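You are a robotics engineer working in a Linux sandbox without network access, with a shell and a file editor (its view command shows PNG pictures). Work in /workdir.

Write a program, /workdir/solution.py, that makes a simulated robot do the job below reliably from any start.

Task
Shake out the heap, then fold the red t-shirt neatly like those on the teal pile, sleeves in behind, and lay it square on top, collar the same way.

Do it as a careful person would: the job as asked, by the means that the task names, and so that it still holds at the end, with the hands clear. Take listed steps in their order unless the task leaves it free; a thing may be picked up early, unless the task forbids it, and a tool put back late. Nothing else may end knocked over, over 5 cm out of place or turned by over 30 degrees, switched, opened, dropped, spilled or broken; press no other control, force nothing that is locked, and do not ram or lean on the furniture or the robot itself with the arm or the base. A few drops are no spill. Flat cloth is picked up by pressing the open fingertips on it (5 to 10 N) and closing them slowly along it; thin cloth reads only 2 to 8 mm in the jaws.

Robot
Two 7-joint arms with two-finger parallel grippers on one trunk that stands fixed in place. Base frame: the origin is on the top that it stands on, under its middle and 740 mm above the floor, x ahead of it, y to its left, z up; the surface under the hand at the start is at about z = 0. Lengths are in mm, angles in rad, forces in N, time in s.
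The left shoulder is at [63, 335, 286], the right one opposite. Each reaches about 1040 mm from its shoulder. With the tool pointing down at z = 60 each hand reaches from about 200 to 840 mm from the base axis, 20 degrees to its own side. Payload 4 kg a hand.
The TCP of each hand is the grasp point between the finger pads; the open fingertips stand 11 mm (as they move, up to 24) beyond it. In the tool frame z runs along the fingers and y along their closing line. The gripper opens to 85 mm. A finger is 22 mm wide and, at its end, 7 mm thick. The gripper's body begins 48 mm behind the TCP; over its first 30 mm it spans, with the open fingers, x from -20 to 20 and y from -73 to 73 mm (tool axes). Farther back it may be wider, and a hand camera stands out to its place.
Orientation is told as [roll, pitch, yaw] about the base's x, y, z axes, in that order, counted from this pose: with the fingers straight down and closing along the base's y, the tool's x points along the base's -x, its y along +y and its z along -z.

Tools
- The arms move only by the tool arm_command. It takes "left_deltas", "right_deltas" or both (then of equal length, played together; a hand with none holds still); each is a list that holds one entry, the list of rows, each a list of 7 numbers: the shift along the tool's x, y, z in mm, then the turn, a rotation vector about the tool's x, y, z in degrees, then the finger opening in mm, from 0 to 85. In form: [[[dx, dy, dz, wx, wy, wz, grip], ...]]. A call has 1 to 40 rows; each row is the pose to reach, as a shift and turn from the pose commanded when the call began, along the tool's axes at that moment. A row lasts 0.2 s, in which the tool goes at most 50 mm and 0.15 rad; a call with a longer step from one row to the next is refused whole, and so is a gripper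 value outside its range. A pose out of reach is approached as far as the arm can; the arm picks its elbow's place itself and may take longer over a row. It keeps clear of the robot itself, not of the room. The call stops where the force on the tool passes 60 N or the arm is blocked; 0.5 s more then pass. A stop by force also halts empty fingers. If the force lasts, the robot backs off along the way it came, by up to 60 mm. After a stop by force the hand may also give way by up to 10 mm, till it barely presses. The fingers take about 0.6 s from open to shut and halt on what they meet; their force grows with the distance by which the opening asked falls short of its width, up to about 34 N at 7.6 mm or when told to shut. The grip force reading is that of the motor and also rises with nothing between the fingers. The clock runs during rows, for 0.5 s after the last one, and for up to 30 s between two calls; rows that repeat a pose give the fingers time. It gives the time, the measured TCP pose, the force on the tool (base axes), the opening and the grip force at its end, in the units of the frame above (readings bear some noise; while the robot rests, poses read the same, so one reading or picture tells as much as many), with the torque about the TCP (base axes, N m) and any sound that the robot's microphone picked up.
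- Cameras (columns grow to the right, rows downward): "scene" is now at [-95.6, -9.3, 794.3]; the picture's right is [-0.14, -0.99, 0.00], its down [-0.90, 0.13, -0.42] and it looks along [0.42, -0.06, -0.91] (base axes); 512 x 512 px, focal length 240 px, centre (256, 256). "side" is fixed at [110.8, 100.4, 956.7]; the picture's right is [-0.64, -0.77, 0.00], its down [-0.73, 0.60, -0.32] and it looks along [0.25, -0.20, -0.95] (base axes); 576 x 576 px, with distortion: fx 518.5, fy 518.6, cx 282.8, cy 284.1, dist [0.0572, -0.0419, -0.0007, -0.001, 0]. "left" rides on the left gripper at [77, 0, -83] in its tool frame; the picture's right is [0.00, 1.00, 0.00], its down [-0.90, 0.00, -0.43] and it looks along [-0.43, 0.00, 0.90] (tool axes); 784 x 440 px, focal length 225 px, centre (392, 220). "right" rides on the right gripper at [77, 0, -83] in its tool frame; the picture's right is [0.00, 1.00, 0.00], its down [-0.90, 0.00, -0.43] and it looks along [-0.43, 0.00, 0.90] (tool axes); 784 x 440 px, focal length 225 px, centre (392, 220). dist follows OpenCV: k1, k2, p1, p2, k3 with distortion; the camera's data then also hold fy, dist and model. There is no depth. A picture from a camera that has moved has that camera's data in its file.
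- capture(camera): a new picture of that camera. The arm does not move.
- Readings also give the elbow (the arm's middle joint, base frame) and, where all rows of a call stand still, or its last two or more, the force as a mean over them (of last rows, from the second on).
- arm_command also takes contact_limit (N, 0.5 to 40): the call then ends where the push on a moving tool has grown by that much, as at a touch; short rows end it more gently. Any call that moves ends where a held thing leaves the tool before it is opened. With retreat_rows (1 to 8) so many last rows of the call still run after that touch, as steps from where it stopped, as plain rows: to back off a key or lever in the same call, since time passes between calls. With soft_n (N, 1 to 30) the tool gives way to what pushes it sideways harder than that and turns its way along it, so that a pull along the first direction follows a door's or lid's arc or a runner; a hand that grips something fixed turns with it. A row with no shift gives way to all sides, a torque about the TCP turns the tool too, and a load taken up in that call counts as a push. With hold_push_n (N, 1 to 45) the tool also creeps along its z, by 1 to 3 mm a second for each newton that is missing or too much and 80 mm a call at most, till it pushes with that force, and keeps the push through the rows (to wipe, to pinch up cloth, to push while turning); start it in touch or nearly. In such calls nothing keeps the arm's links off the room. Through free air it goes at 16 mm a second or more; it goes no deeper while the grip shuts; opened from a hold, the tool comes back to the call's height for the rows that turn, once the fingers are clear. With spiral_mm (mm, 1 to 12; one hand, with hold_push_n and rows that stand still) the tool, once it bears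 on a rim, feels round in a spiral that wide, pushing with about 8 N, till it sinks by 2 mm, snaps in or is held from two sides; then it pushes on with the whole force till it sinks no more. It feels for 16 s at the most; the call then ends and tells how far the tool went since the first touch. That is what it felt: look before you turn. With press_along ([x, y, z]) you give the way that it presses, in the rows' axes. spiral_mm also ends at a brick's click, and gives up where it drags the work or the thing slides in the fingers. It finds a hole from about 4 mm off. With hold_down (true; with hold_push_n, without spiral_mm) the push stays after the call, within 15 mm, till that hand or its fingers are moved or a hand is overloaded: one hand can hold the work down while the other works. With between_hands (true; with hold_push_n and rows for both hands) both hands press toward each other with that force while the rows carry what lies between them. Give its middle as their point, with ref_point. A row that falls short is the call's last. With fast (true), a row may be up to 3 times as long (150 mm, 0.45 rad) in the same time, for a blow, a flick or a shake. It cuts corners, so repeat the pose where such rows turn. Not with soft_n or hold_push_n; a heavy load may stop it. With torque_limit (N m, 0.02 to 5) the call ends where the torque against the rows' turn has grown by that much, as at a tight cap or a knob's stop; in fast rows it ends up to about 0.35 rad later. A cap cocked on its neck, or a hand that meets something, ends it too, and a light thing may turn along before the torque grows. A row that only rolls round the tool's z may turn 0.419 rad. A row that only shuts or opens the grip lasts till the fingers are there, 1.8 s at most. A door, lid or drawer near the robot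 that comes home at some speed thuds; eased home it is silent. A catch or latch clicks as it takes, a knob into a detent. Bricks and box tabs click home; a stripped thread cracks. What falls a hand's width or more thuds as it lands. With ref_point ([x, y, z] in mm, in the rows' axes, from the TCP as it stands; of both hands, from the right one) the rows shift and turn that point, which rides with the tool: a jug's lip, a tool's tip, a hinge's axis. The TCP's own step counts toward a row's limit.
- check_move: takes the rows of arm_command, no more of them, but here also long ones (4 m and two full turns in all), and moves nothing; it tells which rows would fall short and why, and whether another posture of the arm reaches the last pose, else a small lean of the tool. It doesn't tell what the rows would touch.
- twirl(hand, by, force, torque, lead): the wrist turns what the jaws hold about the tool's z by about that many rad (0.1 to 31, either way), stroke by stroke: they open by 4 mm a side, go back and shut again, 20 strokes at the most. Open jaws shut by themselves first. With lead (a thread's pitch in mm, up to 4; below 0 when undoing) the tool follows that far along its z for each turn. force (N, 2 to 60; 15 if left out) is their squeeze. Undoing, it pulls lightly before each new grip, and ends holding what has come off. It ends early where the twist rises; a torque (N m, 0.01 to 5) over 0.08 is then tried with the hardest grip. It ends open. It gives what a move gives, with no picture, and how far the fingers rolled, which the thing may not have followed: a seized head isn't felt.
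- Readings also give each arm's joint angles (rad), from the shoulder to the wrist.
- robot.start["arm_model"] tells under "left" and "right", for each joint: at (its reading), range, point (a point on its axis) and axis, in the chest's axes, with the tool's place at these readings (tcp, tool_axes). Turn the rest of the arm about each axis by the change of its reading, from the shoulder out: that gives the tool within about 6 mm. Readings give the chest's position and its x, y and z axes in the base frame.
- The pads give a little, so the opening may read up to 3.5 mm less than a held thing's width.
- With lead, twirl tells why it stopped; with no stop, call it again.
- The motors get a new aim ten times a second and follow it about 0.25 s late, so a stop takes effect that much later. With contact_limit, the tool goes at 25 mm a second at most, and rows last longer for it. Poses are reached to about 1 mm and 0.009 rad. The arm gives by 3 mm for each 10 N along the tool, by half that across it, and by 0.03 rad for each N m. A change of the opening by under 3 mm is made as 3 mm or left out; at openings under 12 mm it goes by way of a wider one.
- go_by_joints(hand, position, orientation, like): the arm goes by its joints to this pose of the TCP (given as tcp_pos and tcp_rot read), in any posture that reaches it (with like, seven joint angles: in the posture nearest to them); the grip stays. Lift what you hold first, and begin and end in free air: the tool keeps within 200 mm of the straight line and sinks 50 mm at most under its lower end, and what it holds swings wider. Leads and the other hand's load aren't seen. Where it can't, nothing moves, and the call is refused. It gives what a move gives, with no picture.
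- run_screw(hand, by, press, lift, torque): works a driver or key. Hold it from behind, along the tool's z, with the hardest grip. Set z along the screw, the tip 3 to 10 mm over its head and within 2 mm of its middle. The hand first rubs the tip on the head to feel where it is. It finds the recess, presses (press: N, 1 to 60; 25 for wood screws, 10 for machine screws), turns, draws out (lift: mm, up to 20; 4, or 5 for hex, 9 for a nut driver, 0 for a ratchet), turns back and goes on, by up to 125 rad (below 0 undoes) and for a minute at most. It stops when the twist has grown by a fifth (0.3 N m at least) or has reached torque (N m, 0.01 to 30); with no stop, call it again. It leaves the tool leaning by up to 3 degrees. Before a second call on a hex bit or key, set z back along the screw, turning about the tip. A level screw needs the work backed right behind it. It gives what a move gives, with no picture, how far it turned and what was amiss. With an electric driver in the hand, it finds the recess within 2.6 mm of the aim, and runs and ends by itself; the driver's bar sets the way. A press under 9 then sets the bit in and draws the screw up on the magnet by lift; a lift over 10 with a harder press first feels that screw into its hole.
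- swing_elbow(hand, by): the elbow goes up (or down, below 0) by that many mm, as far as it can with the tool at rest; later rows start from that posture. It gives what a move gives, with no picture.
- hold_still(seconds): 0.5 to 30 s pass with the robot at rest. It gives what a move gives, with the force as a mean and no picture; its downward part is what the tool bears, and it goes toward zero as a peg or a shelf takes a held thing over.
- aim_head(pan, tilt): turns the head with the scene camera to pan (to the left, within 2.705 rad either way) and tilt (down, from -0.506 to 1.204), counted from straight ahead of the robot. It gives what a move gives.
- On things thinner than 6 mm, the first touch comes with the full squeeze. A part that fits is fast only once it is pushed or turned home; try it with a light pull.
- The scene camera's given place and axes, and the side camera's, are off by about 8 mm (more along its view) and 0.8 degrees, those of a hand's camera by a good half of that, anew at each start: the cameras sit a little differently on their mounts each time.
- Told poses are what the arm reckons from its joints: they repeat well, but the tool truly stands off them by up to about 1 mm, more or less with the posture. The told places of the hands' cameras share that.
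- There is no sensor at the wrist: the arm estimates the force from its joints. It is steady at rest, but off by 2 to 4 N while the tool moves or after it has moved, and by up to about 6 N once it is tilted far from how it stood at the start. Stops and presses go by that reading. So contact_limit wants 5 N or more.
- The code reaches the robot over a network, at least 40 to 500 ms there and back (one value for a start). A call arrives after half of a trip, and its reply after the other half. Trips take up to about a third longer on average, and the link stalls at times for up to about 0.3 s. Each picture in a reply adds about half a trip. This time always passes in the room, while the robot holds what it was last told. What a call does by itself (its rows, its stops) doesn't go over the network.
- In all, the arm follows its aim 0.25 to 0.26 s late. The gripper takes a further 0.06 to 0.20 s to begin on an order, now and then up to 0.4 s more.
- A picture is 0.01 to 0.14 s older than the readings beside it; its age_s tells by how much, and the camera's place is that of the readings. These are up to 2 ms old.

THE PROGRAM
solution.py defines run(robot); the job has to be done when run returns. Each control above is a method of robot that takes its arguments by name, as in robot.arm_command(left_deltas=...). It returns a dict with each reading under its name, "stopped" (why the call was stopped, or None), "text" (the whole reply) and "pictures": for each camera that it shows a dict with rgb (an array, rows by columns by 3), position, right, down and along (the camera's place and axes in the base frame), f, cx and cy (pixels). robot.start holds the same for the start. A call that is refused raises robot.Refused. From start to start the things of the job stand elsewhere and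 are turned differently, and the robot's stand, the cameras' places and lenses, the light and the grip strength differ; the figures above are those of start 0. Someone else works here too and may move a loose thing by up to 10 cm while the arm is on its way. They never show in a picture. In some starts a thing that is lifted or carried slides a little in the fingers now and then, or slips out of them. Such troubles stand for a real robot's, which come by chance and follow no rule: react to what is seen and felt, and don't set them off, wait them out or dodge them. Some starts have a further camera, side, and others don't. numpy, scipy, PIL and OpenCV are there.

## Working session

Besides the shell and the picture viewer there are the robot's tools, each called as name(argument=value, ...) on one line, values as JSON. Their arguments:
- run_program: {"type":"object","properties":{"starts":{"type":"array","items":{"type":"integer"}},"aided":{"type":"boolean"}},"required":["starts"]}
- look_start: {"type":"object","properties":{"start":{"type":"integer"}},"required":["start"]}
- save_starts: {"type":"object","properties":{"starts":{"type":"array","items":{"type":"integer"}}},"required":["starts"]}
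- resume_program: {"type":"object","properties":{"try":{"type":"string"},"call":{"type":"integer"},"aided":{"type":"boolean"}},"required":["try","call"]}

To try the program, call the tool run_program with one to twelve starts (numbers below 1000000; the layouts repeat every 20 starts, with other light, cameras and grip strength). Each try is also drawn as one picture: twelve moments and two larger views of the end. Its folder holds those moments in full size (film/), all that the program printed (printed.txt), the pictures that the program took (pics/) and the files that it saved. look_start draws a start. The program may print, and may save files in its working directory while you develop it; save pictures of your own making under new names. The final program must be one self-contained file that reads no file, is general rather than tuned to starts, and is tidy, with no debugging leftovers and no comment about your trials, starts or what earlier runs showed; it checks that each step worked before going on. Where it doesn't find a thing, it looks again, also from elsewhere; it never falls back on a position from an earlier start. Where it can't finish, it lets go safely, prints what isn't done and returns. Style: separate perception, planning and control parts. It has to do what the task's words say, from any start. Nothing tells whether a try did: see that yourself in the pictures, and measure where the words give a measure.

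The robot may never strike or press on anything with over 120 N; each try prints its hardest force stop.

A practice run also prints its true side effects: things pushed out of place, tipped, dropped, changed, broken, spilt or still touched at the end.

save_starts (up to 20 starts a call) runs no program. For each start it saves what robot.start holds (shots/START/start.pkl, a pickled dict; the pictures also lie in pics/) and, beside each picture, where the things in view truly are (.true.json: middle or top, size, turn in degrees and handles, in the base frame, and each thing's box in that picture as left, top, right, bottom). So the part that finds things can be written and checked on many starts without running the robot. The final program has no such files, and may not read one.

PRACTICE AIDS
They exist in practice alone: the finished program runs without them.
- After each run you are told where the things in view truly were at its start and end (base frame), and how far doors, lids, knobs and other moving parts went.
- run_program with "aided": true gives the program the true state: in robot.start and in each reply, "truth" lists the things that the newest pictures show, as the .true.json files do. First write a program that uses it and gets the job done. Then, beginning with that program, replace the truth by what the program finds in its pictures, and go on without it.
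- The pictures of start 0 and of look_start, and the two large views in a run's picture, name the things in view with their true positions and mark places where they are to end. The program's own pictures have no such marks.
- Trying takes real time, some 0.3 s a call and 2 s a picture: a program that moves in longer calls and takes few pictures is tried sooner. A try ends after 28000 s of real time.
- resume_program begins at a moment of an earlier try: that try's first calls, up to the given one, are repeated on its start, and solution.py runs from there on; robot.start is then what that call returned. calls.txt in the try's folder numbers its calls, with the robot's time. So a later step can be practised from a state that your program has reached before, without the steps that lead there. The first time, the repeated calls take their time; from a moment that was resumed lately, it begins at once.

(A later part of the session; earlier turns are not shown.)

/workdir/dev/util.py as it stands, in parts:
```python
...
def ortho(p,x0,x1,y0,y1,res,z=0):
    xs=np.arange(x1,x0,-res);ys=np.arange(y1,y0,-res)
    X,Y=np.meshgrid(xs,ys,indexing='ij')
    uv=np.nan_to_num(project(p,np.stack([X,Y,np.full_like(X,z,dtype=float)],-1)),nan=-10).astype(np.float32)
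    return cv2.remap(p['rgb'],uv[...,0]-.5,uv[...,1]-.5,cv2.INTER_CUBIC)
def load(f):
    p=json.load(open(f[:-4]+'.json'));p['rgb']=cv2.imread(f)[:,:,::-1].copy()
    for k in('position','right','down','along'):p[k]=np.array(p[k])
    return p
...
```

View /workdir/tmp/o.jpg

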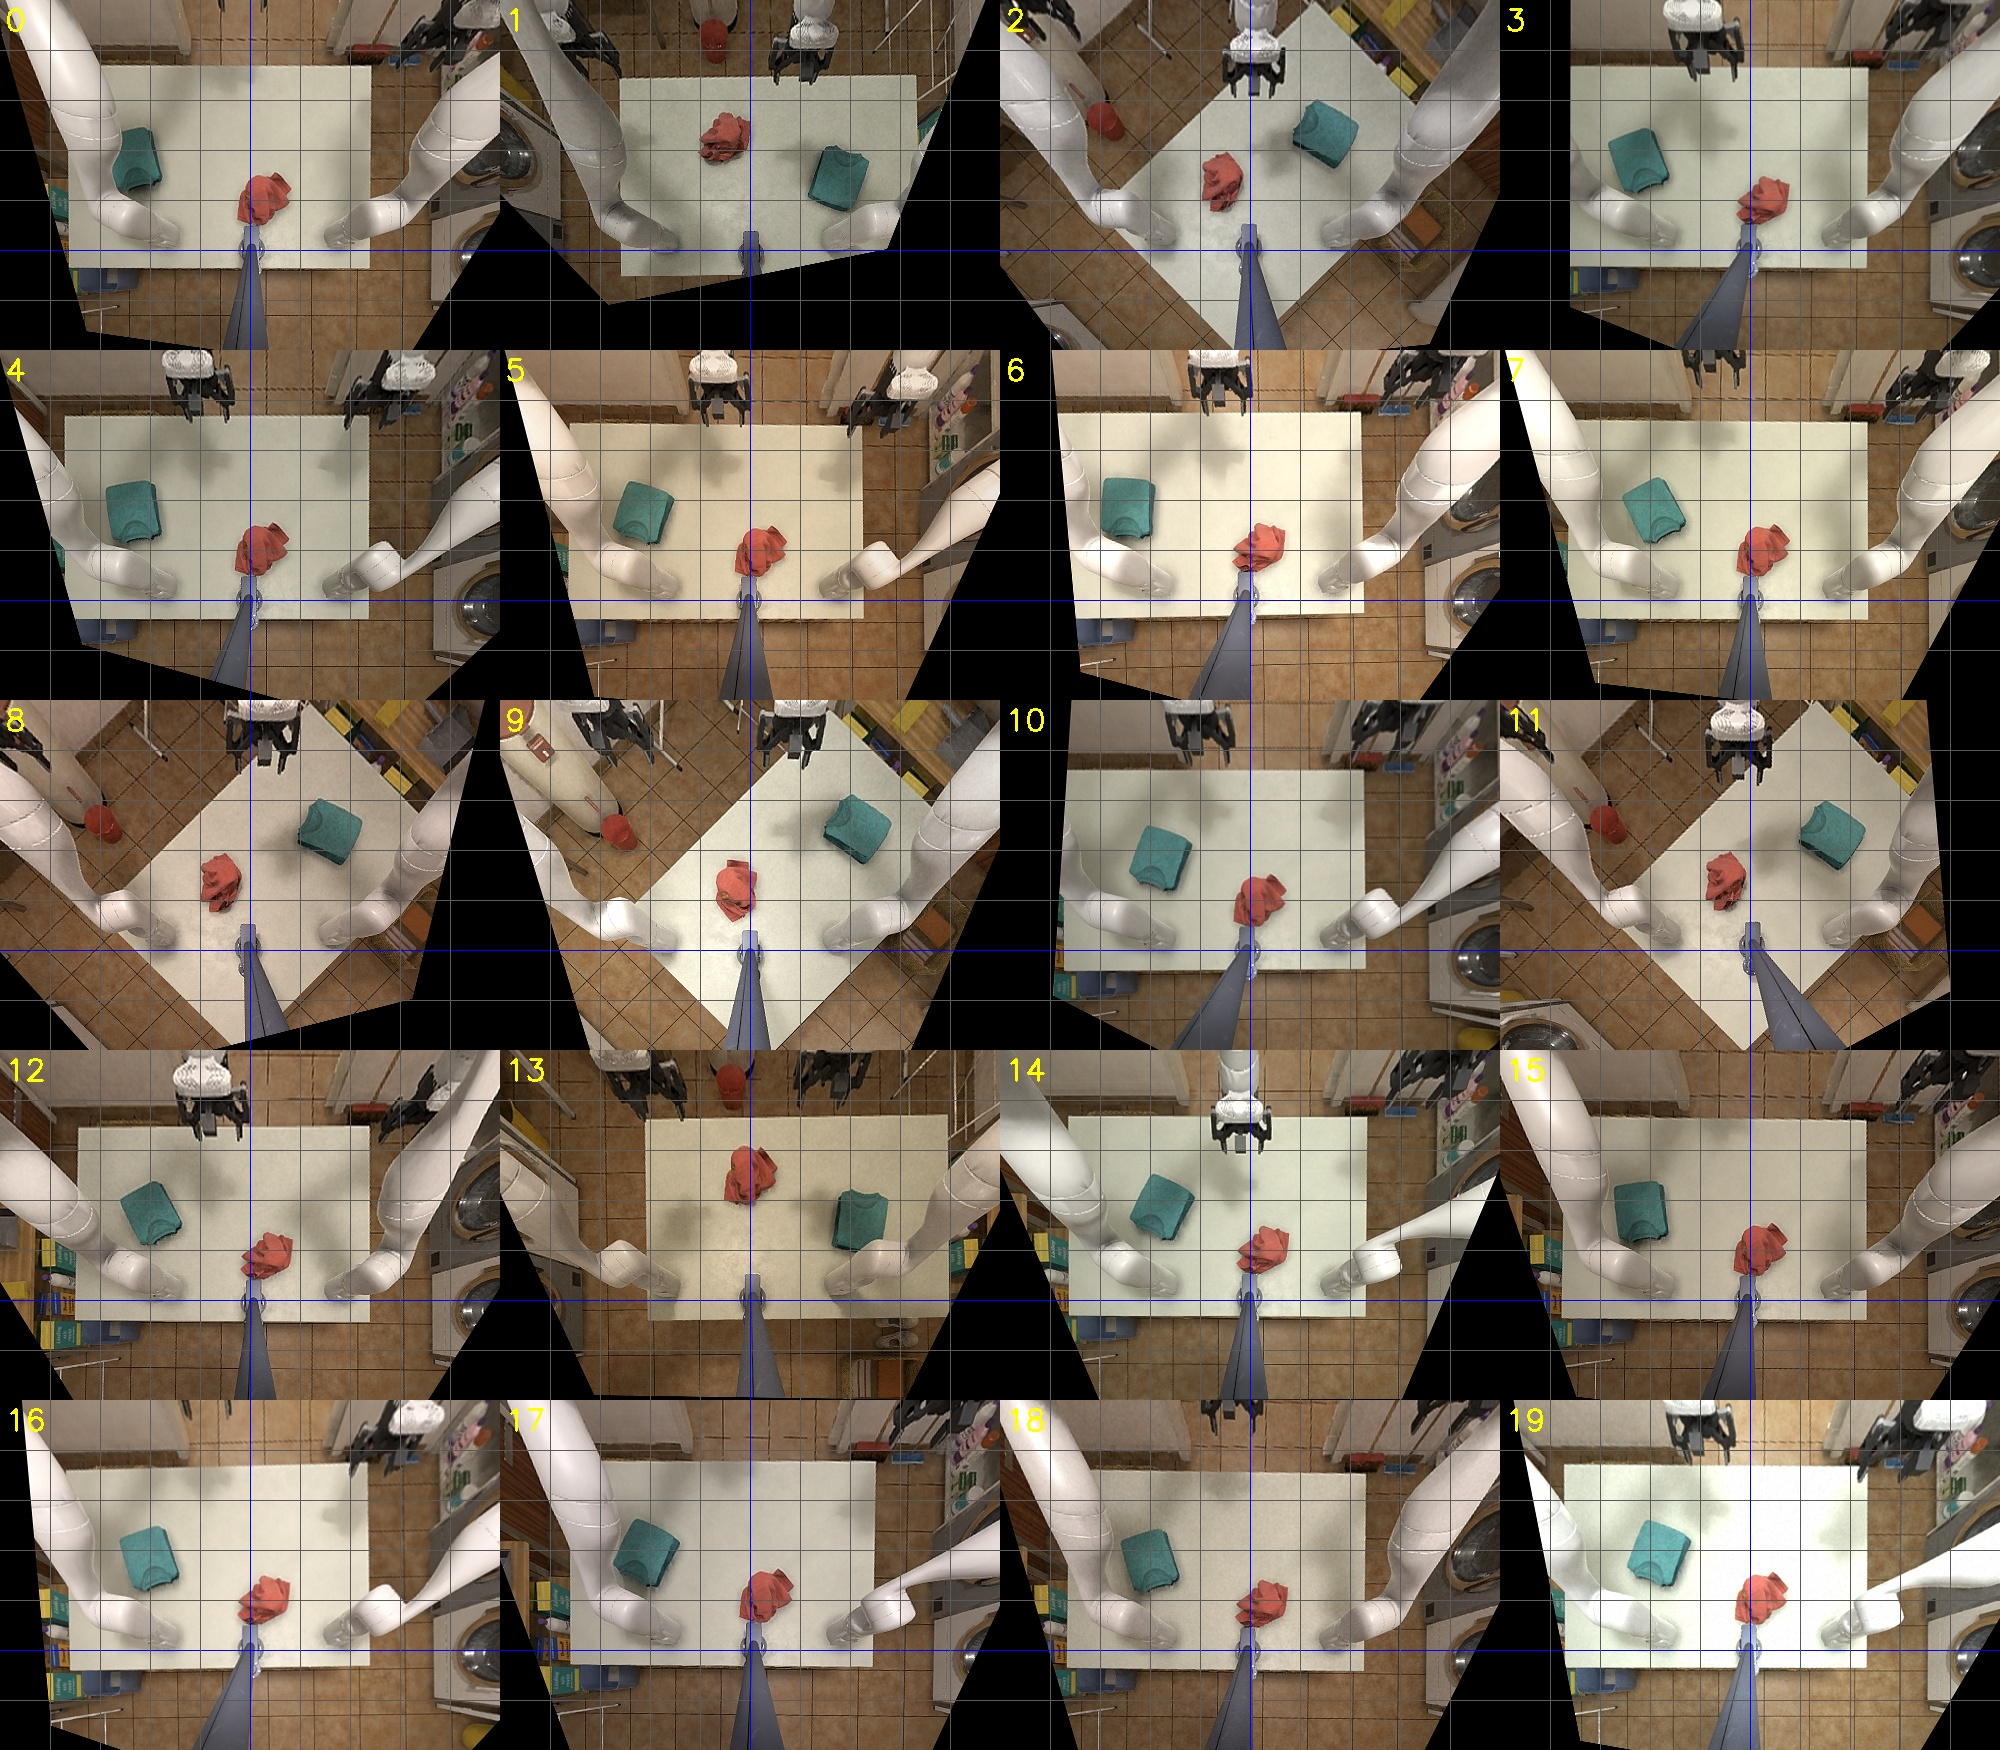

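```bash
cd /workdir; cat > solution.py <<'EOF'
import numpy as np, time, os
from scipy.spatial.transform import Rotation as Rot
R0=np.diag([-1.,1,-1])
def ori(r=0,p=0,y=0): return Rot.from_euler('xyz',[r,p,y]).as_matrix()@R0
class A:
    def __init__(s,robot):
        s.r=robot;s.st=robot.start;s.g={'left':85,'right':85}
    def pose(s,h): return np.array(s.st[h+'_tcp_pos'],float),ori(*s.st[h+'_tcp_rot'])
    def go(s,step=45,n=1,**kw):
        t={h:kw.pop(h) for h in('left','right') if h in kw}
        for h,(p,R,g) in t.items():
            p0,Q=s.pose(h)
            n=max(n,int(np.ceil(np.linalg.norm(p-p0)/step)),int(np.ceil(Rot.from_matrix(Q.T@R).magnitude()/.14)))
        a={}
        for h,(p,R,g) in t.items():
            p0,Q=s.pose(h);d=Q.T@(p-p0);w=np.degrees(Rot.from_matrix(Q.T@R).as_rotvec())
            a[h+'_deltas']=[[[*map(float,d*k/n),*map(float,w*k/n),g] for k in range(1,n+1)]]
        t0=time.time()
        s.st=s.r.arm_command(**a,**kw)
        print('dt',time.time()-t0,list(s.st['pictures']),s.st['text'])
def run(robot):
    print(os.getcwd(),os.path.exists('/workdir/dev/util.py'),dir(robot))
    a=A(robot);v=np.array
    a.go(left=(v([400,400,250.]),ori(0,.44,0),85),right=(v([250,-40,250.]),ori(0,.44,0),85))
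    for c in('left','right','scene'):
        t0=time.time();r=robot.capture(camera=c);print(time.time()-t0,r.keys())
    a.go(left=(v([400,450,300.]),ori(0,0,0),85),right=(v([200,-40,150.]),ori(0,0,0),85))
    a.go(right=(v([200,-40,30.]),ori(0,0,0),85))
    a.go(right=(v([200,-40,30.]),ori(0,0,0),0),n=3)
    a.go(right=(v([400,-60,560.]),ori(0,0,0),0))
    robot.aim_head(pan=0,tilt=0.9)
    a.go(left=(v([400,350,300.]),ori(-1.2,0,0),85))
    for c in('left','right','scene','side'):
        t0=time.time();r=robot.capture(camera=c);print(time.time()-t0,r.keys())
EOF
```

```text
(no output)
```

run_program(starts=[0], aided=true)

```text
start 0: the program ran to its end; ended at 15 s after 14 calls; force stops 0; side effects: none; picture: runs/003_start0/film.png
truly, at the start (base frame, mm): small red t-shirt middle [196.0, -40.0, 33.0], its own corners (two of the hem, then the upper outer ends) [[121.0, -44.0, 2.0], [182.0, -39.0, 2.0], [236.0, -142.0, 1.0], [141.0, 30.0, 1.0]], the middle of its top edge [279.0, -53.0, 9.0], 19% lying open
truly, at the end (base frame, mm): small red t-shirt middle [196.0, -40.0, 33.0], its own corners (two of the hem, then the upper outer ends) [[121.0, -44.0, 2.0], [182.0, -39.0, 2.0], [236.0, -142.0, 1.0], [141.0, 30.0, 1.0]], the middle of its top edge [279.0, -53.0, 9.0], 19% lying open; folded teal t-shirt middle [342.0, 458.0, 31.0], turned 103.0 degrees; folded teal t-shirt middle [343.0, 448.0, 10.0], turned 101.0 degrees
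1.993, -0.876, 1.618, -3.032]
right_elbow: [-32.9, -8.8, 543.1]
right hand out of reach, approached as far as the arm can: row 1 (row 1: the arm would meet the robot's body; short by 41.0 mm and 0.052 rad)
right joints allow a turn about the tool's z of: [0.175, -6.283]
chest position: [-0.0, -0.2, 285.9]
chest axes: [[1.0, 0.0, 0.0], [0.0, 1.0, 0.0], [0.0, 0.0, 1.0]]
head pan, tilt: [-0.143, 1.136]
dt 2.1045260429382324 [] clock: 10.2
left_tcp_pos: [400.2, 438.4, 287.3]
left_tcp_rot: [0.0, 0.11, 0.0]
left_wrist_force: [-1.3, -2.9, -0.9]
left_torque: [0.25, -0.27, -0.33]
left_grip_width: 85.2
left_grasp_force: 0.1
left_joint angles: [-1.04, 0.393, -1.056, 1.656, 0.346, 1.41, 3.063]
left_elbow: [132.0, 469.0, 676.9]
right_tcp_pos: [321.2, -52.1, 396.7]
right_tcp_rot: [0.0, 0.079, 0.002]
right_wrist_force: [-0.4, -0.6, -0.6]
right_torque: [-0.04, -0.08, -0.12]
right_grip_width: 0.0
right_grasp_force: 25.1
right_joint angles: [1.637, 0.761, 1.95, 1.375, -0.764, 2.051, -3.063]
right_elbow: [54.9, -35.0, 586.0]
right hand out of reach, approached as far as the arm can: row 6 (row 6: joint 6, 7 at its end (1 is at the shoulder); short by 17.0 mm and 0.0 rad)
right joints allow a turn about the tool's z of: [0.0, -6.283]
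chest position: [-0.0, -0.2, 285.9]
chest axes: [[1.0, 0.0, 0.0], [0.0, 1.0, 0.0], [0.0, 0.0, 1.0]]
head pan, tilt: [-0.143, 1.136]
dt 2.843052864074707 [] clock: 13.9
left_tcp_pos: [399.6, 349.9, 300.7]
left_tcp_rot: [-1.203, -0.004, -0.005]
left_wrist_force: [0.9, -1.8, 1.1]
left_torque: [0.24, -0.1, -0.31]
left_grip_width: 85.2
left_grasp_force: 0.1
left_joint angles: [-1.431, 1.37, -1.7, 1.73, 0.19, 1.311, 2.937]
left_elbow: [104.9, 739.1, 375.9]
right_tcp_pos: [321.1, -51.9, 396.7]
right_tcp_rot: [0.002, 0.079, 0.004]
right_wrist_force: [-0.3, -0.6, -0.7]
right_torque: [-0.06, -0.04, -0.14]
right_grip_width: 0.0
right_grasp_force: 25.8
right_joint angles: [1.637, 0.761, 1.95, 1.375, -0.764, 2.051, -3.061]
right_elbow: [55.1, -34.9, 587.0]
left joints allow a turn about the tool's z of: [1.222, -6.283]
chest position: [-0.0, -0.2, 285.9]
chest axes: [[1.0, 0.0, 0.0], [0.0, 1.0, 0.0], [0.0, 0.0, 1.0]]
head pan, tilt: [0.0, 0.899]
1.6642718315124512 dict_keys(['stopped', 'text', 'taken', 'truth', 'pictures'])
1.024949550628662 dict_keys(['stopped', 'text', 'taken', 'truth', 'pictures'])
0.9916694164276123 dict_keys(['stopped', 'text', 'taken', 'truth', 'pictures'])
1.1173787117004395 dict_keys(['stopped', 'text', 'taken', 'truth', 'pictures'])
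```

```bash
cd /workdir; ls -R runs/003_start0; cat runs/003_start0/calls.txt; cat runs/003_start0/printed.txt | head -120
```

```text
runs/003_start0:
calls.txt
film
film.png
pics
printed.txt
solution.py

runs/003_start0/film:
00_0s.png
01_0s.png
02_4s.png
03_4s.png
04_4s.png
05_10s.png
06_10s.png
07_14s.png
08_14s.png
09_14s.png
10_15s.png
11_15s.png

runs/003_start0/pics:
000_left.json
000_left.png
000_right.json
000_right.png
000_scene.json
000_scene.png
000_side.json
000_side.png
002_left.json
002_left.png
003_right.json
003_right.png
004_scene.json
004_scene.png
012_left.json
012_left.png
013_right.json
013_right.png
014_scene.json
014_scene.png
015_side.json
015_side.png
1 3.7 s arm_command
2 3.8 s capture
3 4.0 s capture
4 4.2 s capture
5 6.2 s arm_command
6 7.0 s arm_command
7 8.4 s arm_command
8 10.2 s arm_command
9 11.5 s aim_head
10 13.9 s arm_command
11 14.0 s capture
12 14.2 s capture
13 14.4 s capture
14 14.6 s capture
/workdir/runs/003_start0 True ['Refused', '__class__', '__delattr__', '__dict__', '__dir__', '__doc__', '__eq__', '__firstlineno__', '__format__', '__ge__', '__getattr__', '__getattribute__', '__getstate__', '__gt__', '__hash__', '__init__', '__init_subclass__', '__le__', '__lt__', '__module__', '__ne__', '__new__', '__reduce__', '__reduce_ex__', '__repr__', '__setattr__', '__sizeof__', '__static_attributes__', '__str__', '__subclasshook__', '__weakref__', '_answer', '_n', 'start']
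dt 3.837552547454834 [] clock: 3.7
left_tcp_pos: [400.6, 399.4, 250.3]
left_tcp_rot: [0.0, 0.44, 0.0]
left_wrist_force: [-1.7, -0.9, 1.6]
left_torque: [-0.1, -0.12, -0.17]
left_grip_width: 85.2
left_grasp_force: 0.0
left_joint angles: [-0.476, 0.531, -0.518, 1.511, 0.236, 1.611, 3.06]
left_elbow: [244.0, 432.2, 650.0]
right_tcp_pos: [250.9, -41.4, 249.8]
right_tcp_rot: [0.0, 0.438, -0.001]
right_wrist_force: [0.7, -1.6, 0.6]
right_torque: [0.15, -0.01, -0.56]
right_grip_width: 85.2
right_grasp_force: 0.1
right_joint angles: [1.573, 0.81, 1.543, 1.71, -0.78, 1.89, -3.058]
right_elbow: [71.0, -21.0, 571.1]
left joints allow a turn about the tool's z of: [0.698, -6.283]
right joints allow a turn about the tool's z of: [0.0, -6.283]
chest position: [-0.0, -0.2, 285.9]
chest axes: [[1.0, 0.0, 0.0], [0.0, 1.0, 0.0], [0.0, 0.0, 1.0]]
head pan, tilt: [-0.143, 1.136]
1.2457525730133057 dict_keys(['stopped', 'text', 'taken', 'truth', 'pictures'])
0.9786238670349121 dict_keys(['stopped', 'text', 'taken', 'truth', 'pictures'])
0.8814489841461182 dict_keys(['stopped', 'text', 'taken', 'truth', 'pictures'])
dt 2.137737512588501 [] clock: 6.2
left_tcp_pos: [400.2, 438.5, 287.1]
left_tcp_rot: [-0.002, 0.11, 0.0]
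left_wrist_force: [-1.3, -2.9, -1.0]
left_torque: [0.25, -0.28, -0.33]
left_grip_width: 85.2
left_grasp_force: 0.1
left_joint angles: [-1.04, 0.394, -1.058, 1.656, 0.344, 1.41, 3.063]
left_elbow: [131.8, 469.1, 676.1]
right_tcp_pos: [220.5, -39.3, 191.9]
right_tcp_rot: [0.001, 0.181, -0.002]
right_wrist_force: [0.9, -1.1, -0.8]
right_torque: [0.35, 0.13, -0.37]
right_grip_width: 85.2
right_grasp_force: 0.0
right_joint angles: [1.892, 0.899, 1.742, 1.991, -0.873, 1.62, -3.033]
right_elbow: [-33.0, -9.9, 543.0]
right hand out of reach, approached as far as the arm can: row 3 (row 3: the arm would meet the robot's body; short by 19.0 mm and 0.07 rad)
left joints allow a turn about the tool's z of: [0.698, -6.283]
right joints allow a turn about the tool's z of: [0.175, -6.283]
chest position: [-0.0, -0.2, 285.9]
chest axes: [[1.0, 0.0, 0.0], [0.0, 1.0, 0.0], [0.0, 0.0, 1.0]]
head pan, tilt: [-0.143, 1.136]
dt 0.9960663318634033 [] clock: 7.0
left_tcp_pos: [400.2, 438.4, 287.2]
left_tcp_rot: [0.0, 0.11, 0.0]
left_wrist_force: [-1.3, -2.8, -0.9]
left_torque: [0.24, -0.28, -0.33]
left_grip_width: 85.2
left_grasp_force: 0.2
left_joint angles: [-1.04, 0.394, -1.056, 1.656, 0.344, 1.41, 3.063]
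left_elbow: [132.0, 469.0, 676.9]
right_tcp_pos: [220.5, -39.4, 191.0]
right_tcp_rot: [0.001, 0.181, -0.002]
right_wrist_force: [1.1, -2.0, -0.8]
right_torque: [0.24, 0.16, -0.3]
right_grip_width: 85.2
right_grasp_force: 0.1
right_joint angles: [1.892, 0.901, 1.74, 1.993, -0.876, 1.618, -3.032]
right_elbow: [-33.1, -9.0, 542.1]
right hand out of reach, approached as far as the arm can: row 1 (row 1: the arm would meet the robot's body; short by 39.0 mm and 0.052 rad)
right joints allow a turn about the tool's z of: [0.175, -6.283]
chest position: [-0.0, -0.2, 285.9]
chest axes: [[1.0, 0.0, 0.0], [0.0, 1.0, 0.0], [0.0, 0.0, 1.0]]
head pan, tilt: [-0.143, 1.136]
dt 1.3649590015411377 [] clock: 8.4
left_tcp_pos: [400.2, 438.4, 287.2]
left_tcp_rot: [0.0, 0.11, 0.0]
left_wrist_force: [-1.3, -2.9, -1.0]
left_torque: [0.24, -0.28, -0.33]
left_grip_width: 85.2
left_grasp_force: 0.0
left_joint angles: [-1.04, 0.394, -1.056, 1.656, 0.344, 1.41, 3.063]
left_elbow: [132.0, 469.0, 676.9]
right_tcp_pos: [220.4, -39.4, 190.9]
right_tcp_rot: [0.001, 0.181, -0.002]
right_wrist_force: [0.9, -2.0, -0.7]
right_torque: [0.25, 0.13, -0.3]
right_grip_width: 0.0
right_grasp_force: 25.9
right_joint angles: [1.892, 0.901, 1.74, 1.993, -0.876, 1.618, -3.032]
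right_elbow: [-32.9, -8.8, 543.1]
right hand out of reach, approached as far as the arm can: row 1 (row 1: the arm would meet the robot's body; short by 41.0 mm and 0.052 rad)
right joints allow a turn about the tool's z of: [0.175, -6.283]
chest position: [-0.0, -0.2, 285.9]
chest axes: [[1.0, 0.0, 0.0], [0.0, 1.0, 0.0], [0.0, 0.0, 1.0]]
head pan, tilt: [-0.143, 1.136]
dt 2.1045260429382324 [] clock: 10.2
left_tcp_pos: [400.2, 438.4, 287.3]
left_tcp_rot: [0.0, 0.11, 0.0]
left_wrist_force: [-1.3, -2.9, -0.9]
left_torque: [0.25, -0.27, -0.33]
left_grip_width: 85.2
left_grasp_force: 0.1
left_joint angles: [-1.04, 0.393, -1.056, 1.656, 0.346, 1.41, 3.063]
left_elbow: [132.0, 469.0, 676.9]
right_tcp_pos: [321.2, -52.1, 396.7]
right_tcp_rot: [0.0, 0.079, 0.002]
right_wrist_force: [-0.4, -0.6, -0.6]
right_torque: [-0.04, -0.08, -0.12]
right_grip_width: 0.0
right_grasp_force: 25.1
right_joint angles: [1.637, 0.761, 1.95, 1.375, -0.764, 2.051, -3.063]
right_elbow: [54.9, -35.0, 586.0]
right hand out of reach, approached as far as the arm can: row 6 (row 6: joint 6, 7 at its end (1 is at the shoulder); short by 17.0 mm and 0.0 rad)
right joints allow a turn about the tool's z of: [0.0, -6.283]
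chest position: [-0.0, -0.2, 285.9]
chest axes: [[1.0, 0.0, 0.0], [0.0, 1.0, 0.0], [0.0, 0.0, 1.0]]
head pan, tilt: [-0.143, 1.136]
dt 2.843052864074707 [] clock: 13.9
left_tcp_pos: [399.6, 349.9, 300.7]
left_tcp_rot: [-1.203, -0.004, -0.005]
left_wrist_force: [0.9, -1.8, 1.1]
left_torque: [0.24, -0.1, -0.31]
```

View /workdir/runs/003_start0/film.png

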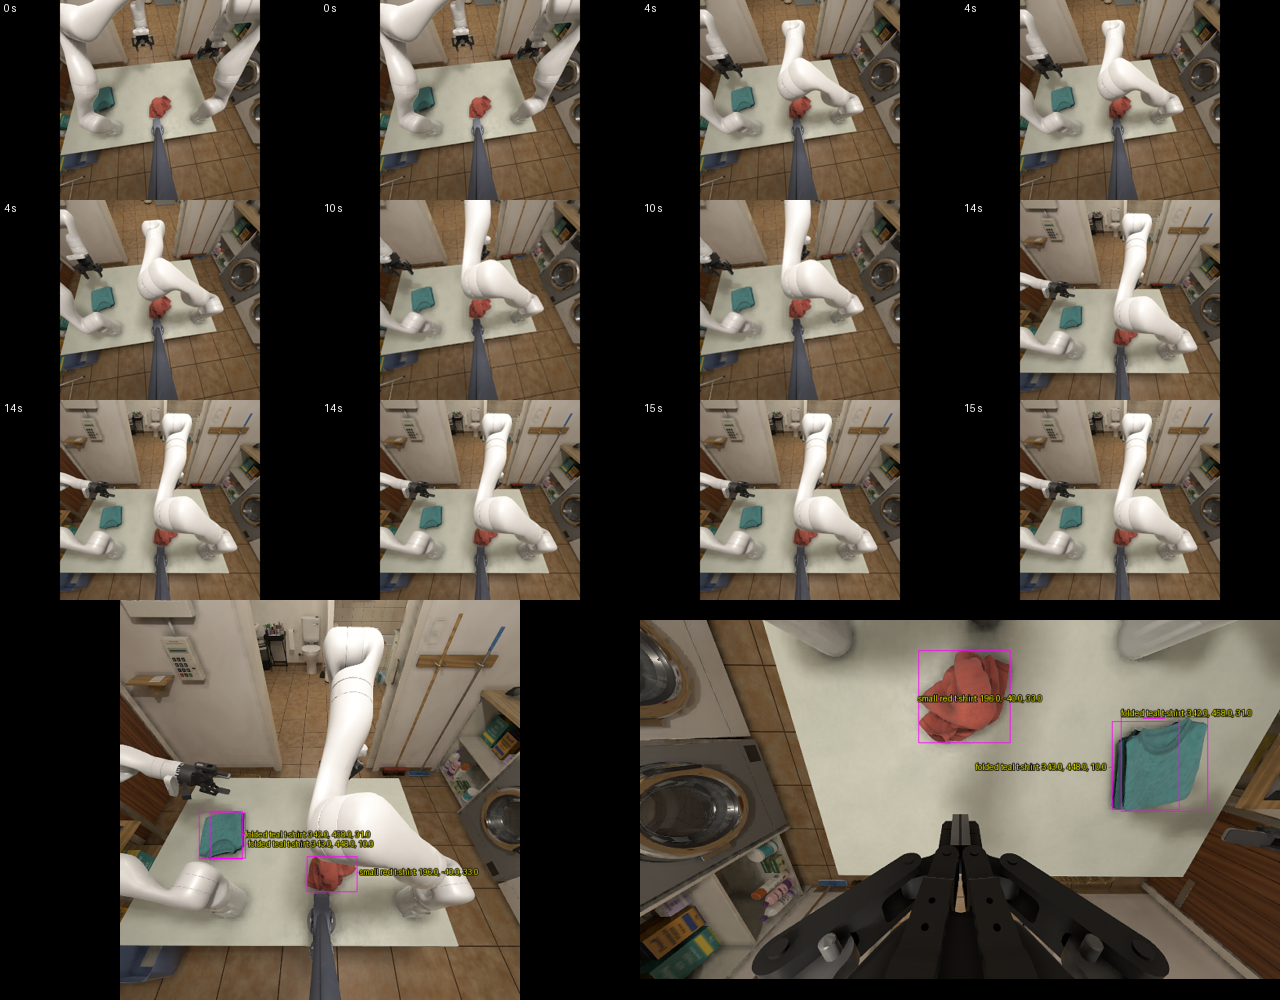

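```bash
cd /workdir; python3 -c "
import sys;sys.path.insert(0,'dev')
from util import *
a=ortho(load('runs/003_start0/pics/002_left.png'),170,520,280,630,.5,42)[:,:,::-1]
b=ortho(load('runs/003_start0/pics/003_right.png'),20,370,-215,135,.5,30)[:,:,::-1]
cv2.imwrite('tmp/o.png',np.hstack([a,b]))
"
```

```text
(no output)
```

View /workdir/tmp/o.png

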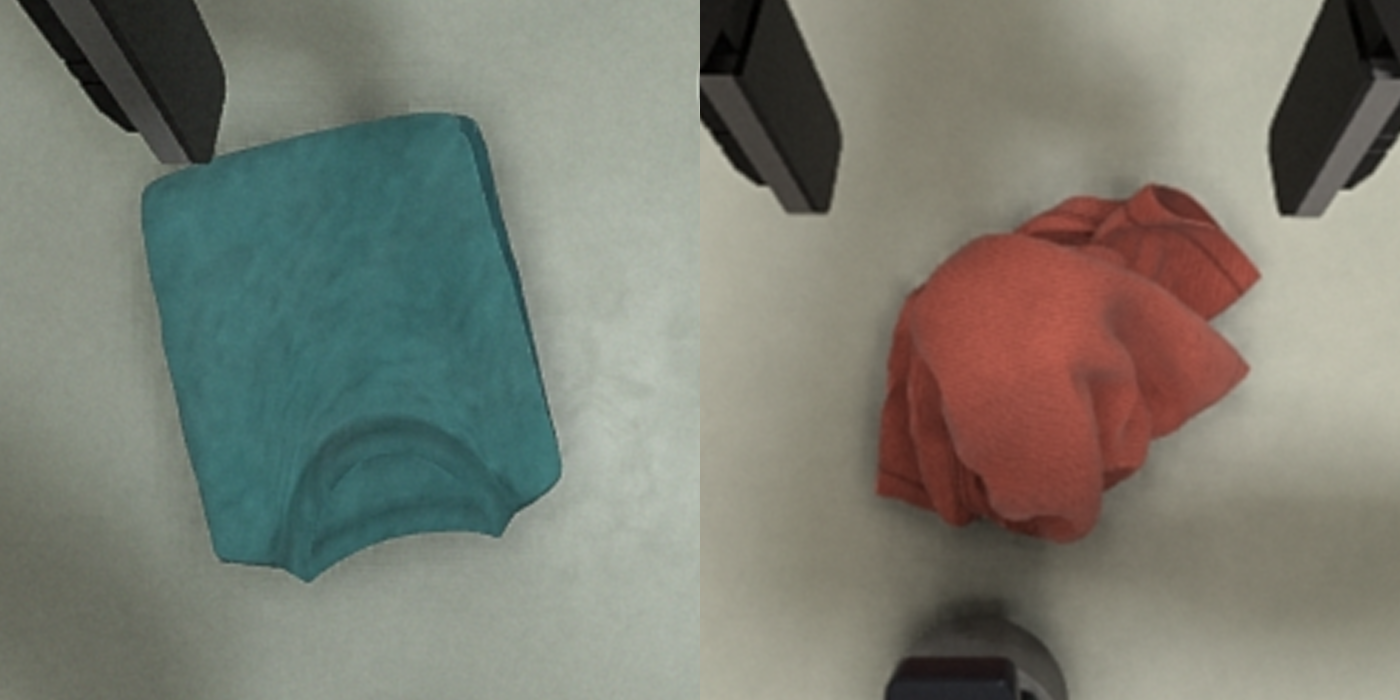

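```bash
cd /workdir; cat > dev/lib0.py <<'EOF'
import numpy as np, time, os
from scipy.spatial.transform import Rotation as Rot, Slerp
R0=np.diag([-1.,1,-1]); v=lambda *a: np.array(a,float); PI=np.pi
def ori(r=0,p=0,y=0): return Rot.from_euler('xyz',[r,p,y]).as_matrix()@R0
def tool(cam_az,tilt=0.,tilt_az=None):
    """camera side of the tool toward cam_az; fingers lean by tilt toward tilt_az (default: camera side)"""
    R=ori(0,0,cam_az+PI)
    if tilt_az is None: tilt_az=cam_az
    ax=v(np.sin(tilt_az),-np.cos(tilt_az),0)
    return Rot.from_rotvec(ax*tilt).as_matrix()@R
def rpy(R): return [float(a) for a in Rot.from_matrix(R@R0).as_euler('xyz')]
class Kin:
    def __init__(s,m,chest):
        s.at=np.array(m['at']);s.rng=np.array(m['range']);s.pt=np.array(m['point'])+chest;s.ax=np.array(m['axis']);s.ax/=np.linalg.norm(s.ax,axis=1)[:,None]
        s.tcp=np.array(m['tcp'])+chest;s.R=np.array(m['tool_axes']).T
    def fk(s,q):
        R=np.eye(3);t=np.zeros(3);P=[];A=[]
        Rs=Rot.from_rotvec(s.ax*(q-s.at)[:,None]).as_matrix()
        for i in range(7):
            P.append(R@s.pt[i]+t);A.append(R@s.ax[i])
            t=t+R@(s.pt[i]-Rs[i]@s.pt[i]);R=R@Rs[i]
        return R@s.tcp+t,R@s.R,np.array(P),np.array(A)
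    def ik(s,p,R,q,it=60,w=(0,0,1,0,0,0,0)):
        q=np.array(q,float);w=np.array(w)
        for k in range(it):
            t,Q,P,A=s.fk(q)
            e=np.r_[(p-t)/300,Rot.from_matrix(R@Q.T).as_rotvec()]
            J=np.vstack([np.cross(A,t-P).T/300,A.T])
            Ji=J.T@np.linalg.inv(J@J.T+1e-3*np.eye(6))
            d=Ji@e+(np.eye(7)-Ji@J)@(-.3*w*q)*(k<it-10)
            q=np.clip(q+d*min(1,.3/np.abs(d).max()),s.rng[:,0],s.rng[:,1])
        return q,np.linalg.norm(e)*300
class A:
    def __init__(s,robot):
        s.r=robot;s.st=robot.start;s.g={h:(85 if s.st[h+'_grip_width']>40 else 0) for h in('left','right')}
        if 'arm_model' in s.st: s.k={h:Kin(s.st['arm_model'][h],np.array(s.st['chest position'])) for h in s.g}
    def pose(s,h): return np.array(s.st[h+'_tcp_pos'],float),ori(*s.st[h+'_tcp_rot'])
    def log(s,t0,what):
        st=s.st
        print('#%d %s real %.1f clk %.1f'%(s.r._n,what,time.time()-t0,st['clock']),st['stopped'])
        for h in s.g: print('   ',h,st[h+'_tcp_pos'],st[h+'_tcp_rot'],'F',st[h+'_wrist_force'],'w',st[h+'_grip_width'],st[h+'_grasp_force'],'q',st[h+'_joint angles'])
        for l in st['text'].split('\n'):
            if l.split(':')[0] not in st and 'allow a turn' not in l: print('    !',l)
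    def rows(s,paths,check=False,**kw):
        a={}
        for h,path in paths.items():
            p0,Q=s.pose(h)
            a[h+'_deltas']=[[[*map(float,Q.T@(p-p0)),*map(float,np.degrees(Rot.from_matrix(Q.T@R).as_rotvec())),float(g)] for p,R,g in path]]
        t0=time.time()
        if check:
            r=s.r.check_move(**a);print(time.time()-t0,r);return r
        s.st=s.r.arm_command(**a,**kw)
        for h,path in paths.items(): s.g[h]=path[-1][2]
        s.log(t0,'rows %d'%len(path))
    def go(s,step=45,n=1,turn=.14,**kw):
        t={h:kw.pop(h) for h in('left','right') if h in kw}
        for h in t:
            p0,Q=s.pose(h);p,R,g=(list(t[h])+[None,None])[:3]
            t[h]=(p0 if p is None else np.array(p,float),Q if R is None else R,s.g[h] if g is None else g)
            p,R,g=t[h]
            n=max(n,int(np.ceil(np.linalg.norm(p-p0)/step)),int(np.ceil(Rot.from_matrix(Q.T@R).magnitude()/turn)))
        paths={}
        for h,(p,R,g) in t.items():
            p0,Q=s.pose(h);w=Rot.from_matrix(Q.T@R).as_rotvec()
            paths[h]=[(p0+(p-p0)*k/n,Q@Rot.from_rotvec(w*k/n).as_matrix(),g) for k in range(1,n+1)]
        s.rows(paths,**kw)
    def joints(s,h,p,R):
        sh=s.k[h].pt[1];az=np.arctan2(p[1]-sh[1],p[0]-sh[0])
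        q,e=s.k[h].ik(np.array(p,float),R,[az*s.k[h].ax[0][2],.5,0,1.4,0,1.2,0])
        print('ik',q.round(2),e)
        t0=time.time();s.st=s.r.go_by_joints(hand=h,position=[float(x) for x in p],orientation=rpy(R),like=[float(x) for x in q]);s.log(t0,'joints')
    def cap(s,*cams):
        out=[]
        for c in cams:
            r=s.r.capture(camera=c);out.append(r['pictures'][c])
            if 'truth' in r: print('#%d'%s.r._n,c,[{k:t[k] for k in('own_corners','neck','lies_open','top_z')} for t in r['truth'] if 'neck' in t])
        return out
EOF
cat > solution.py <<'EOF'
import sys; sys.path.insert(0,'/workdir/dev')
from lib0 import *
def run(robot):
    a=A(robot)
    robot.aim_head(pan=0,tilt=0.95)
    a.joints('left',v(420,400,330),tool(0))
    a.joints('right',v(350,-100,300),tool(1.0))
    a.cap('scene','right')
    a.go(right=(v(200,-40,140),tool(1.1)))
    a.go(right=(v(200,-40,35),))
    a.go(right=(None,None,0),n=3)
    a.go(right=(v(260,-40,250),))
    a.go(right=(v(420,-40,600),tool(.8,1.2)))
    a.cap('scene','left','side')
    p,R=a.pose('right')
    path=[(p+v(0,0,d),R,0) for d in [100,100,-40,-40,100,100,-40,-40,100,100,-40,-40,0,0,0]]
    a.rows({'right':path},check=True)
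    a.rows({'right':path},fast=True)
    a.cap('scene','left','side')
EOF
```

```text
(no output)
```

run_program(starts=[0], aided=true)

```text
start 0: the program ran to its end; ended at 35 s after 18 calls; force stops 0; side effects: child tee is still touched; picture: runs/004_start0/film.png
truly, at the start (base frame, mm): small red t-shirt middle [196.0, -40.0, 33.0], its own corners (two of the hem, then the upper outer ends) [[121.0, -44.0, 2.0], [182.0, -39.0, 2.0], [236.0, -142.0, 1.0], [141.0, 30.0, 1.0]], the middle of its top edge [279.0, -53.0, 9.0], 19% lying open
truly, at the end (base frame, mm): small red t-shirt middle [442.0, -7.0, 558.0], its own corners (two of the hem, then the upper outer ends) [[449.0, 20.0, 512.0], [426.0, 0.0, 556.0], [482.0, -35.0, 481.0], [460.0, 68.0, 436.0]], the middle of its top edge [517.0, 17.0, 523.0], 11% lying open; folded teal t-shirt middle [342.0, 458.0, 31.0], turned 103.0 degrees; folded teal t-shirt middle [343.0, 448.0, 10.0], turned 101.0 degrees
42, 1.093, 0.093]
#11 rows 9 real 22.8 clk 28.6 None
    left [420.6, 399.8, 330.0] [-0.005, 0.001, 3.138] F [-1.1, -2.8, -0.7] w 85.2 0.0 q [-0.138, 0.138, 0.061, 1.635, -0.003, 1.367, 0.204]
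    right [420.8, -38.8, 600.5] [0.002, 1.199, -2.339] F [-3.6, 1.1, -1.9] w 13.2 26.3 q [0.749, -0.33, 0.161, 1.808, -0.36, 0.504, 0.443]
#12 scene [{'own_corners': [[449.0, 24.0, 516.0], [427.0, -1.0, 558.0], [484.0, -34.0, 483.0], [462.0, 61.0, 441.0]], 'neck': [519.0, 20.0, 527.0], 'lies_open': 0.11, 'top_z': 658.0}]
#13 left [{'own_corners': [[450.0, 23.0, 516.0], [426.0, 0.0, 558.0], [483.0, -31.0, 482.0], [455.0, 71.0, 440.0]], 'neck': [519.0, 20.0, 527.0], 'lies_open': 0.11, 'top_z': 657.0}]
#14 side [{'own_corners': [[450.0, 23.0, 516.0], [426.0, 0.0, 557.0], [483.0, -32.0, 482.0], [464.0, 72.0, 441.0]], 'neck': [520.0, 18.0, 527.0], 'lies_open': 0.12, 'top_z': 657.0}]
1.7574598789215088 {'stopped': None, 'text': 'every row is in reach', 'every row is in reach': '', 'truth': [{'name': 'small red t-shirt', 'centre': [442.0, -7.0, 559.0], 'corners': [[514.0, 58.0, 499.0], [424.0, 72.0, 454.0], [394.0, -64.0, 548.0], [493.0, -43.0, 488.0]], 'top_z': 657.0, 'own_corners': [[449.0, 24.0, 516.0], [426.0, 0.0, 557.0], [482.0, -32.0, 482.0], [462.0, 67.0, 440.0]], 'lies_open': 0.11, 'neck': [520.0, 19.0, 527.0]}, {'name': 'folded teal t-shirt', 'centre': [342.0, 458.0, 31.0], 'size': [189.0, 229.0, 21.0], 'yaw': 103.0, 'tilt': 0, 'foot_top_z': [21.0, 42.0]}, {'name': 'folded teal t-shirt', 'centre': [343.0, 448.0, 10.0], 'size': [189.0, 229.0, 21.0], 'yaw': 101.0, 'tilt': 0, 'foot_top_z': [-2.0, 22.0]}], 'pictures': {}}
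#16 rows 15 real 58.5 clk 34.5 None
    left [420.6, 399.8, 330.0] [-0.005, 0.001, 3.138] F [-1.1, -2.8, -0.6] w 85.2 0.0 q [-0.138, 0.138, 0.061, 1.635, -0.003, 1.367, 0.204]
    right [420.7, -39.0, 599.4] [0.002, 1.197, -2.339] F [-2.1, 0.4, -3.0] w 13.2 26.1 q [0.728, -0.33, 0.147, 1.81, -0.379, 0.508, 0.459]
#17 scene [{'own_corners': [[449.0, 20.0, 512.0], [426.0, 0.0, 556.0], [482.0, -36.0, 481.0], [460.0, 68.0, 436.0]], 'neck': [517.0, 18.0, 523.0], 'lies_open': 0.11, 'top_z': 657.0}]
#18 left [{'own_corners': [[449.0, 20.0, 512.0], [426.0, 0.0, 556.0], [482.0, -35.0, 481.0], [456.0, 66.0, 435.0]], 'neck': [516.0, 18.0, 523.0], 'lies_open': 0.11, 'top_z': 657.0}]
#19 side [{'own_corners': [[449.0, 21.0, 512.0], [426.0, 0.0, 556.0], [482.0, -35.0, 481.0], [459.0, 68.0, 436.0]], 'neck': [516.0, 18.0, 523.0], 'lies_open': 0.11, 'top_z': 657.0}]
```

```bash
cd /workdir; cat runs/004*/printed.txt
```

```text
ik [-0.2   0.14 -0.    1.63  0.    1.37  0.2 ] 1.7346268669224875e-13
#3 joints real 7.3 clk 8.8 None
    left [420.6, 399.9, 330.1] [-0.005, 0.001, 3.138] F [-0.6, -2.3, -0.3] w 85.2 0.1 q [-0.14, 0.138, 0.061, 1.635, -0.005, 1.367, 0.204]
    right [464.1, -438.9, 257.4] [0.0, 0.0, 0.0] F [-0.1, -0.1, 0.1] w 85.2 0.0 q [0.302, 0.365, 0.789, 1.674, -0.272, 1.216, -2.594]
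ik [ 0.67  0.17 -0.    1.7   0.    1.28  0.33] 4.282963275922808e-13
#4 joints real 9.5 clk 18.0 None
    left [420.7, 399.8, 330.0] [-0.005, 0.001, 3.138] F [-0.5, -2.4, -0.3] w 85.2 0.1 q [-0.138, 0.138, 0.061, 1.635, -0.005, 1.367, 0.204]
    right [349.7, -100.3, 300.0] [0.0, 0.002, -2.147] F [0.4, -1.5, -0.2] w 85.2 0.1 q [0.604, 0.166, -0.075, 1.702, 0.012, 1.274, 0.314]
#5 scene [{'own_corners': [[121.0, -44.0, 2.0], [182.0, -39.0, 2.0], [236.0, -142.0, 1.0], [141.0, 30.0, 1.0]], 'neck': [279.0, -53.0, 9.0], 'lies_open': 0.19, 'top_z': 109.0}]
#6 right [{'own_corners': [[121.0, -44.0, 2.0], [182.0, -39.0, 2.0], [236.0, -142.0, 1.0], [141.0, 30.0, 1.0]], 'neck': [279.0, -53.0, 9.0], 'lies_open': 0.19, 'top_z': 109.0}]
#7 rows 6 real 2.0 clk 20.3 None
    left [420.6, 399.9, 330.0] [-0.005, 0.001, 3.138] F [-0.6, -2.4, -0.4] w 85.2 0.0 q [-0.14, 0.138, 0.061, 1.635, -0.005, 1.367, 0.204]
    right [199.1, -41.3, 139.4] [0.0, 0.0, -2.037] F [1.6, 0.2, 0.3] w 85.2 0.0 q [0.974, 0.293, -0.175, 2.154, 0.079, 0.7, -0.098]
#8 rows 3 real 7.2 clk 21.5 None
    left [420.6, 399.8, 330.1] [-0.005, 0.001, 3.138] F [-0.6, -2.3, -0.3] w 85.2 0.1 q [-0.138, 0.138, 0.061, 1.635, -0.003, 1.367, 0.204]
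    right [200.0, -39.5, 36.2] [0.002, -0.002, -2.037] F [0.4, -1.6, 0.7] w 85.2 0.5 q [1.042, 0.56, -0.101, 2.255, 0.168, 0.335, -0.182]
#9 rows 3 real 34.8 clk 24.5 None
    left [420.6, 399.8, 330.0] [-0.005, 0.001, 3.138] F [-0.6, -2.4, -0.4] w 85.2 0.0 q [-0.138, 0.138, 0.061, 1.635, -0.003, 1.367, 0.204]
    right [201.7, -38.7, 40.1] [0.002, 0.005, -2.039] F [2.3, -2.2, 11.7] w 14.4 31.8 q [1.04, 0.548, -0.103, 2.255, 0.168, 0.34, -0.182]
#10 rows 5 real 17.6 clk 26.2 None
    left [420.7, 399.8, 330.0] [-0.005, 0.001, 3.138] F [-0.5, -2.4, -0.3] w 85.2 0.0 q [-0.138, 0.138, 0.061, 1.635, -0.003, 1.367, 0.204]
    right [259.3, -39.9, 245.4] [0.0, 0.0, -2.037] F [0.2, 0.1, -2.4] w 13.5 27.9 q [0.789, 0.185, -0.206, 1.869, 0.042, 1.093, 0.093]
#11 rows 9 real 22.8 clk 28.6 None
    left [420.6, 399.8, 330.0] [-0.005, 0.001, 3.138] F [-1.1, -2.8, -0.7] w 85.2 0.0 q [-0.138, 0.138, 0.061, 1.635, -0.003, 1.367, 0.204]
    right [420.8, -38.8, 600.5] [0.002, 1.199, -2.339] F [-3.6, 1.1, -1.9] w 13.2 26.3 q [0.749, -0.33, 0.161, 1.808, -0.36, 0.504, 0.443]
#12 scene [{'own_corners': [[449.0, 24.0, 516.0], [427.0, -1.0, 558.0], [484.0, -34.0, 483.0], [462.0, 61.0, 441.0]], 'neck': [519.0, 20.0, 527.0], 'lies_open': 0.11, 'top_z': 658.0}]
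#13 left [{'own_corners': [[450.0, 23.0, 516.0], [426.0, 0.0, 558.0], [483.0, -31.0, 482.0], [455.0, 71.0, 440.0]], 'neck': [519.0, 20.0, 527.0], 'lies_open': 0.11, 'top_z': 657.0}]
#14 side [{'own_corners': [[450.0, 23.0, 516.0], [426.0, 0.0, 557.0], [483.0, -32.0, 482.0], [464.0, 72.0, 441.0]], 'neck': [520.0, 18.0, 527.0], 'lies_open': 0.12, 'top_z': 657.0}]
1.7574598789215088 {'stopped': None, 'text': 'every row is in reach', 'every row is in reach': '', 'truth': [{'name': 'small red t-shirt', 'centre': [442.0, -7.0, 559.0], 'corners': [[514.0, 58.0, 499.0], [424.0, 72.0, 454.0], [394.0, -64.0, 548.0], [493.0, -43.0, 488.0]], 'top_z': 657.0, 'own_corners': [[449.0, 24.0, 516.0], [426.0, 0.0, 557.0], [482.0, -32.0, 482.0], [462.0, 67.0, 440.0]], 'lies_open': 0.11, 'neck': [520.0, 19.0, 527.0]}, {'name': 'folded teal t-shirt', 'centre': [342.0, 458.0, 31.0], 'size': [189.0, 229.0, 21.0], 'yaw': 103.0, 'tilt': 0, 'foot_top_z': [21.0, 42.0]}, {'name': 'folded teal t-shirt', 'centre': [343.0, 448.0, 10.0], 'size': [189.0, 229.0, 21.0], 'yaw': 101.0, 'tilt': 0, 'foot_top_z': [-2.0, 22.0]}], 'pictures': {}}
#16 rows 15 real 58.5 clk 34.5 None
    left [420.6, 399.8, 330.0] [-0.005, 0.001, 3.138] F [-1.1, -2.8, -0.6] w 85.2 0.0 q [-0.138, 0.138, 0.061, 1.635, -0.003, 1.367, 0.204]
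    right [420.7, -39.0, 599.4] [0.002, 1.197, -2.339] F [-2.1, 0.4, -3.0] w 13.2 26.1 q [0.728, -0.33, 0.147, 1.81, -0.379, 0.508, 0.459]
#17 scene [{'own_corners': [[449.0, 20.0, 512.0], [426.0, 0.0, 556.0], [482.0, -36.0, 481.0], [460.0, 68.0, 436.0]], 'neck': [517.0, 18.0, 523.0], 'lies_open': 0.11, 'top_z': 657.0}]
#18 left [{'own_corners': [[449.0, 20.0, 512.0], [426.0, 0.0, 556.0], [482.0, -35.0, 481.0], [456.0, 66.0, 435.0]], 'neck': [516.0, 18.0, 523.0], 'lies_open': 0.11, 'top_z': 657.0}]
#19 side [{'own_corners': [[449.0, 21.0, 512.0], [426.0, 0.0, 556.0], [482.0, -35.0, 481.0], [459.0, 68.0, 436.0]], 'neck': [516.0, 18.0, 523.0], 'lies_open': 0.11, 'top_z': 657.0}]
```

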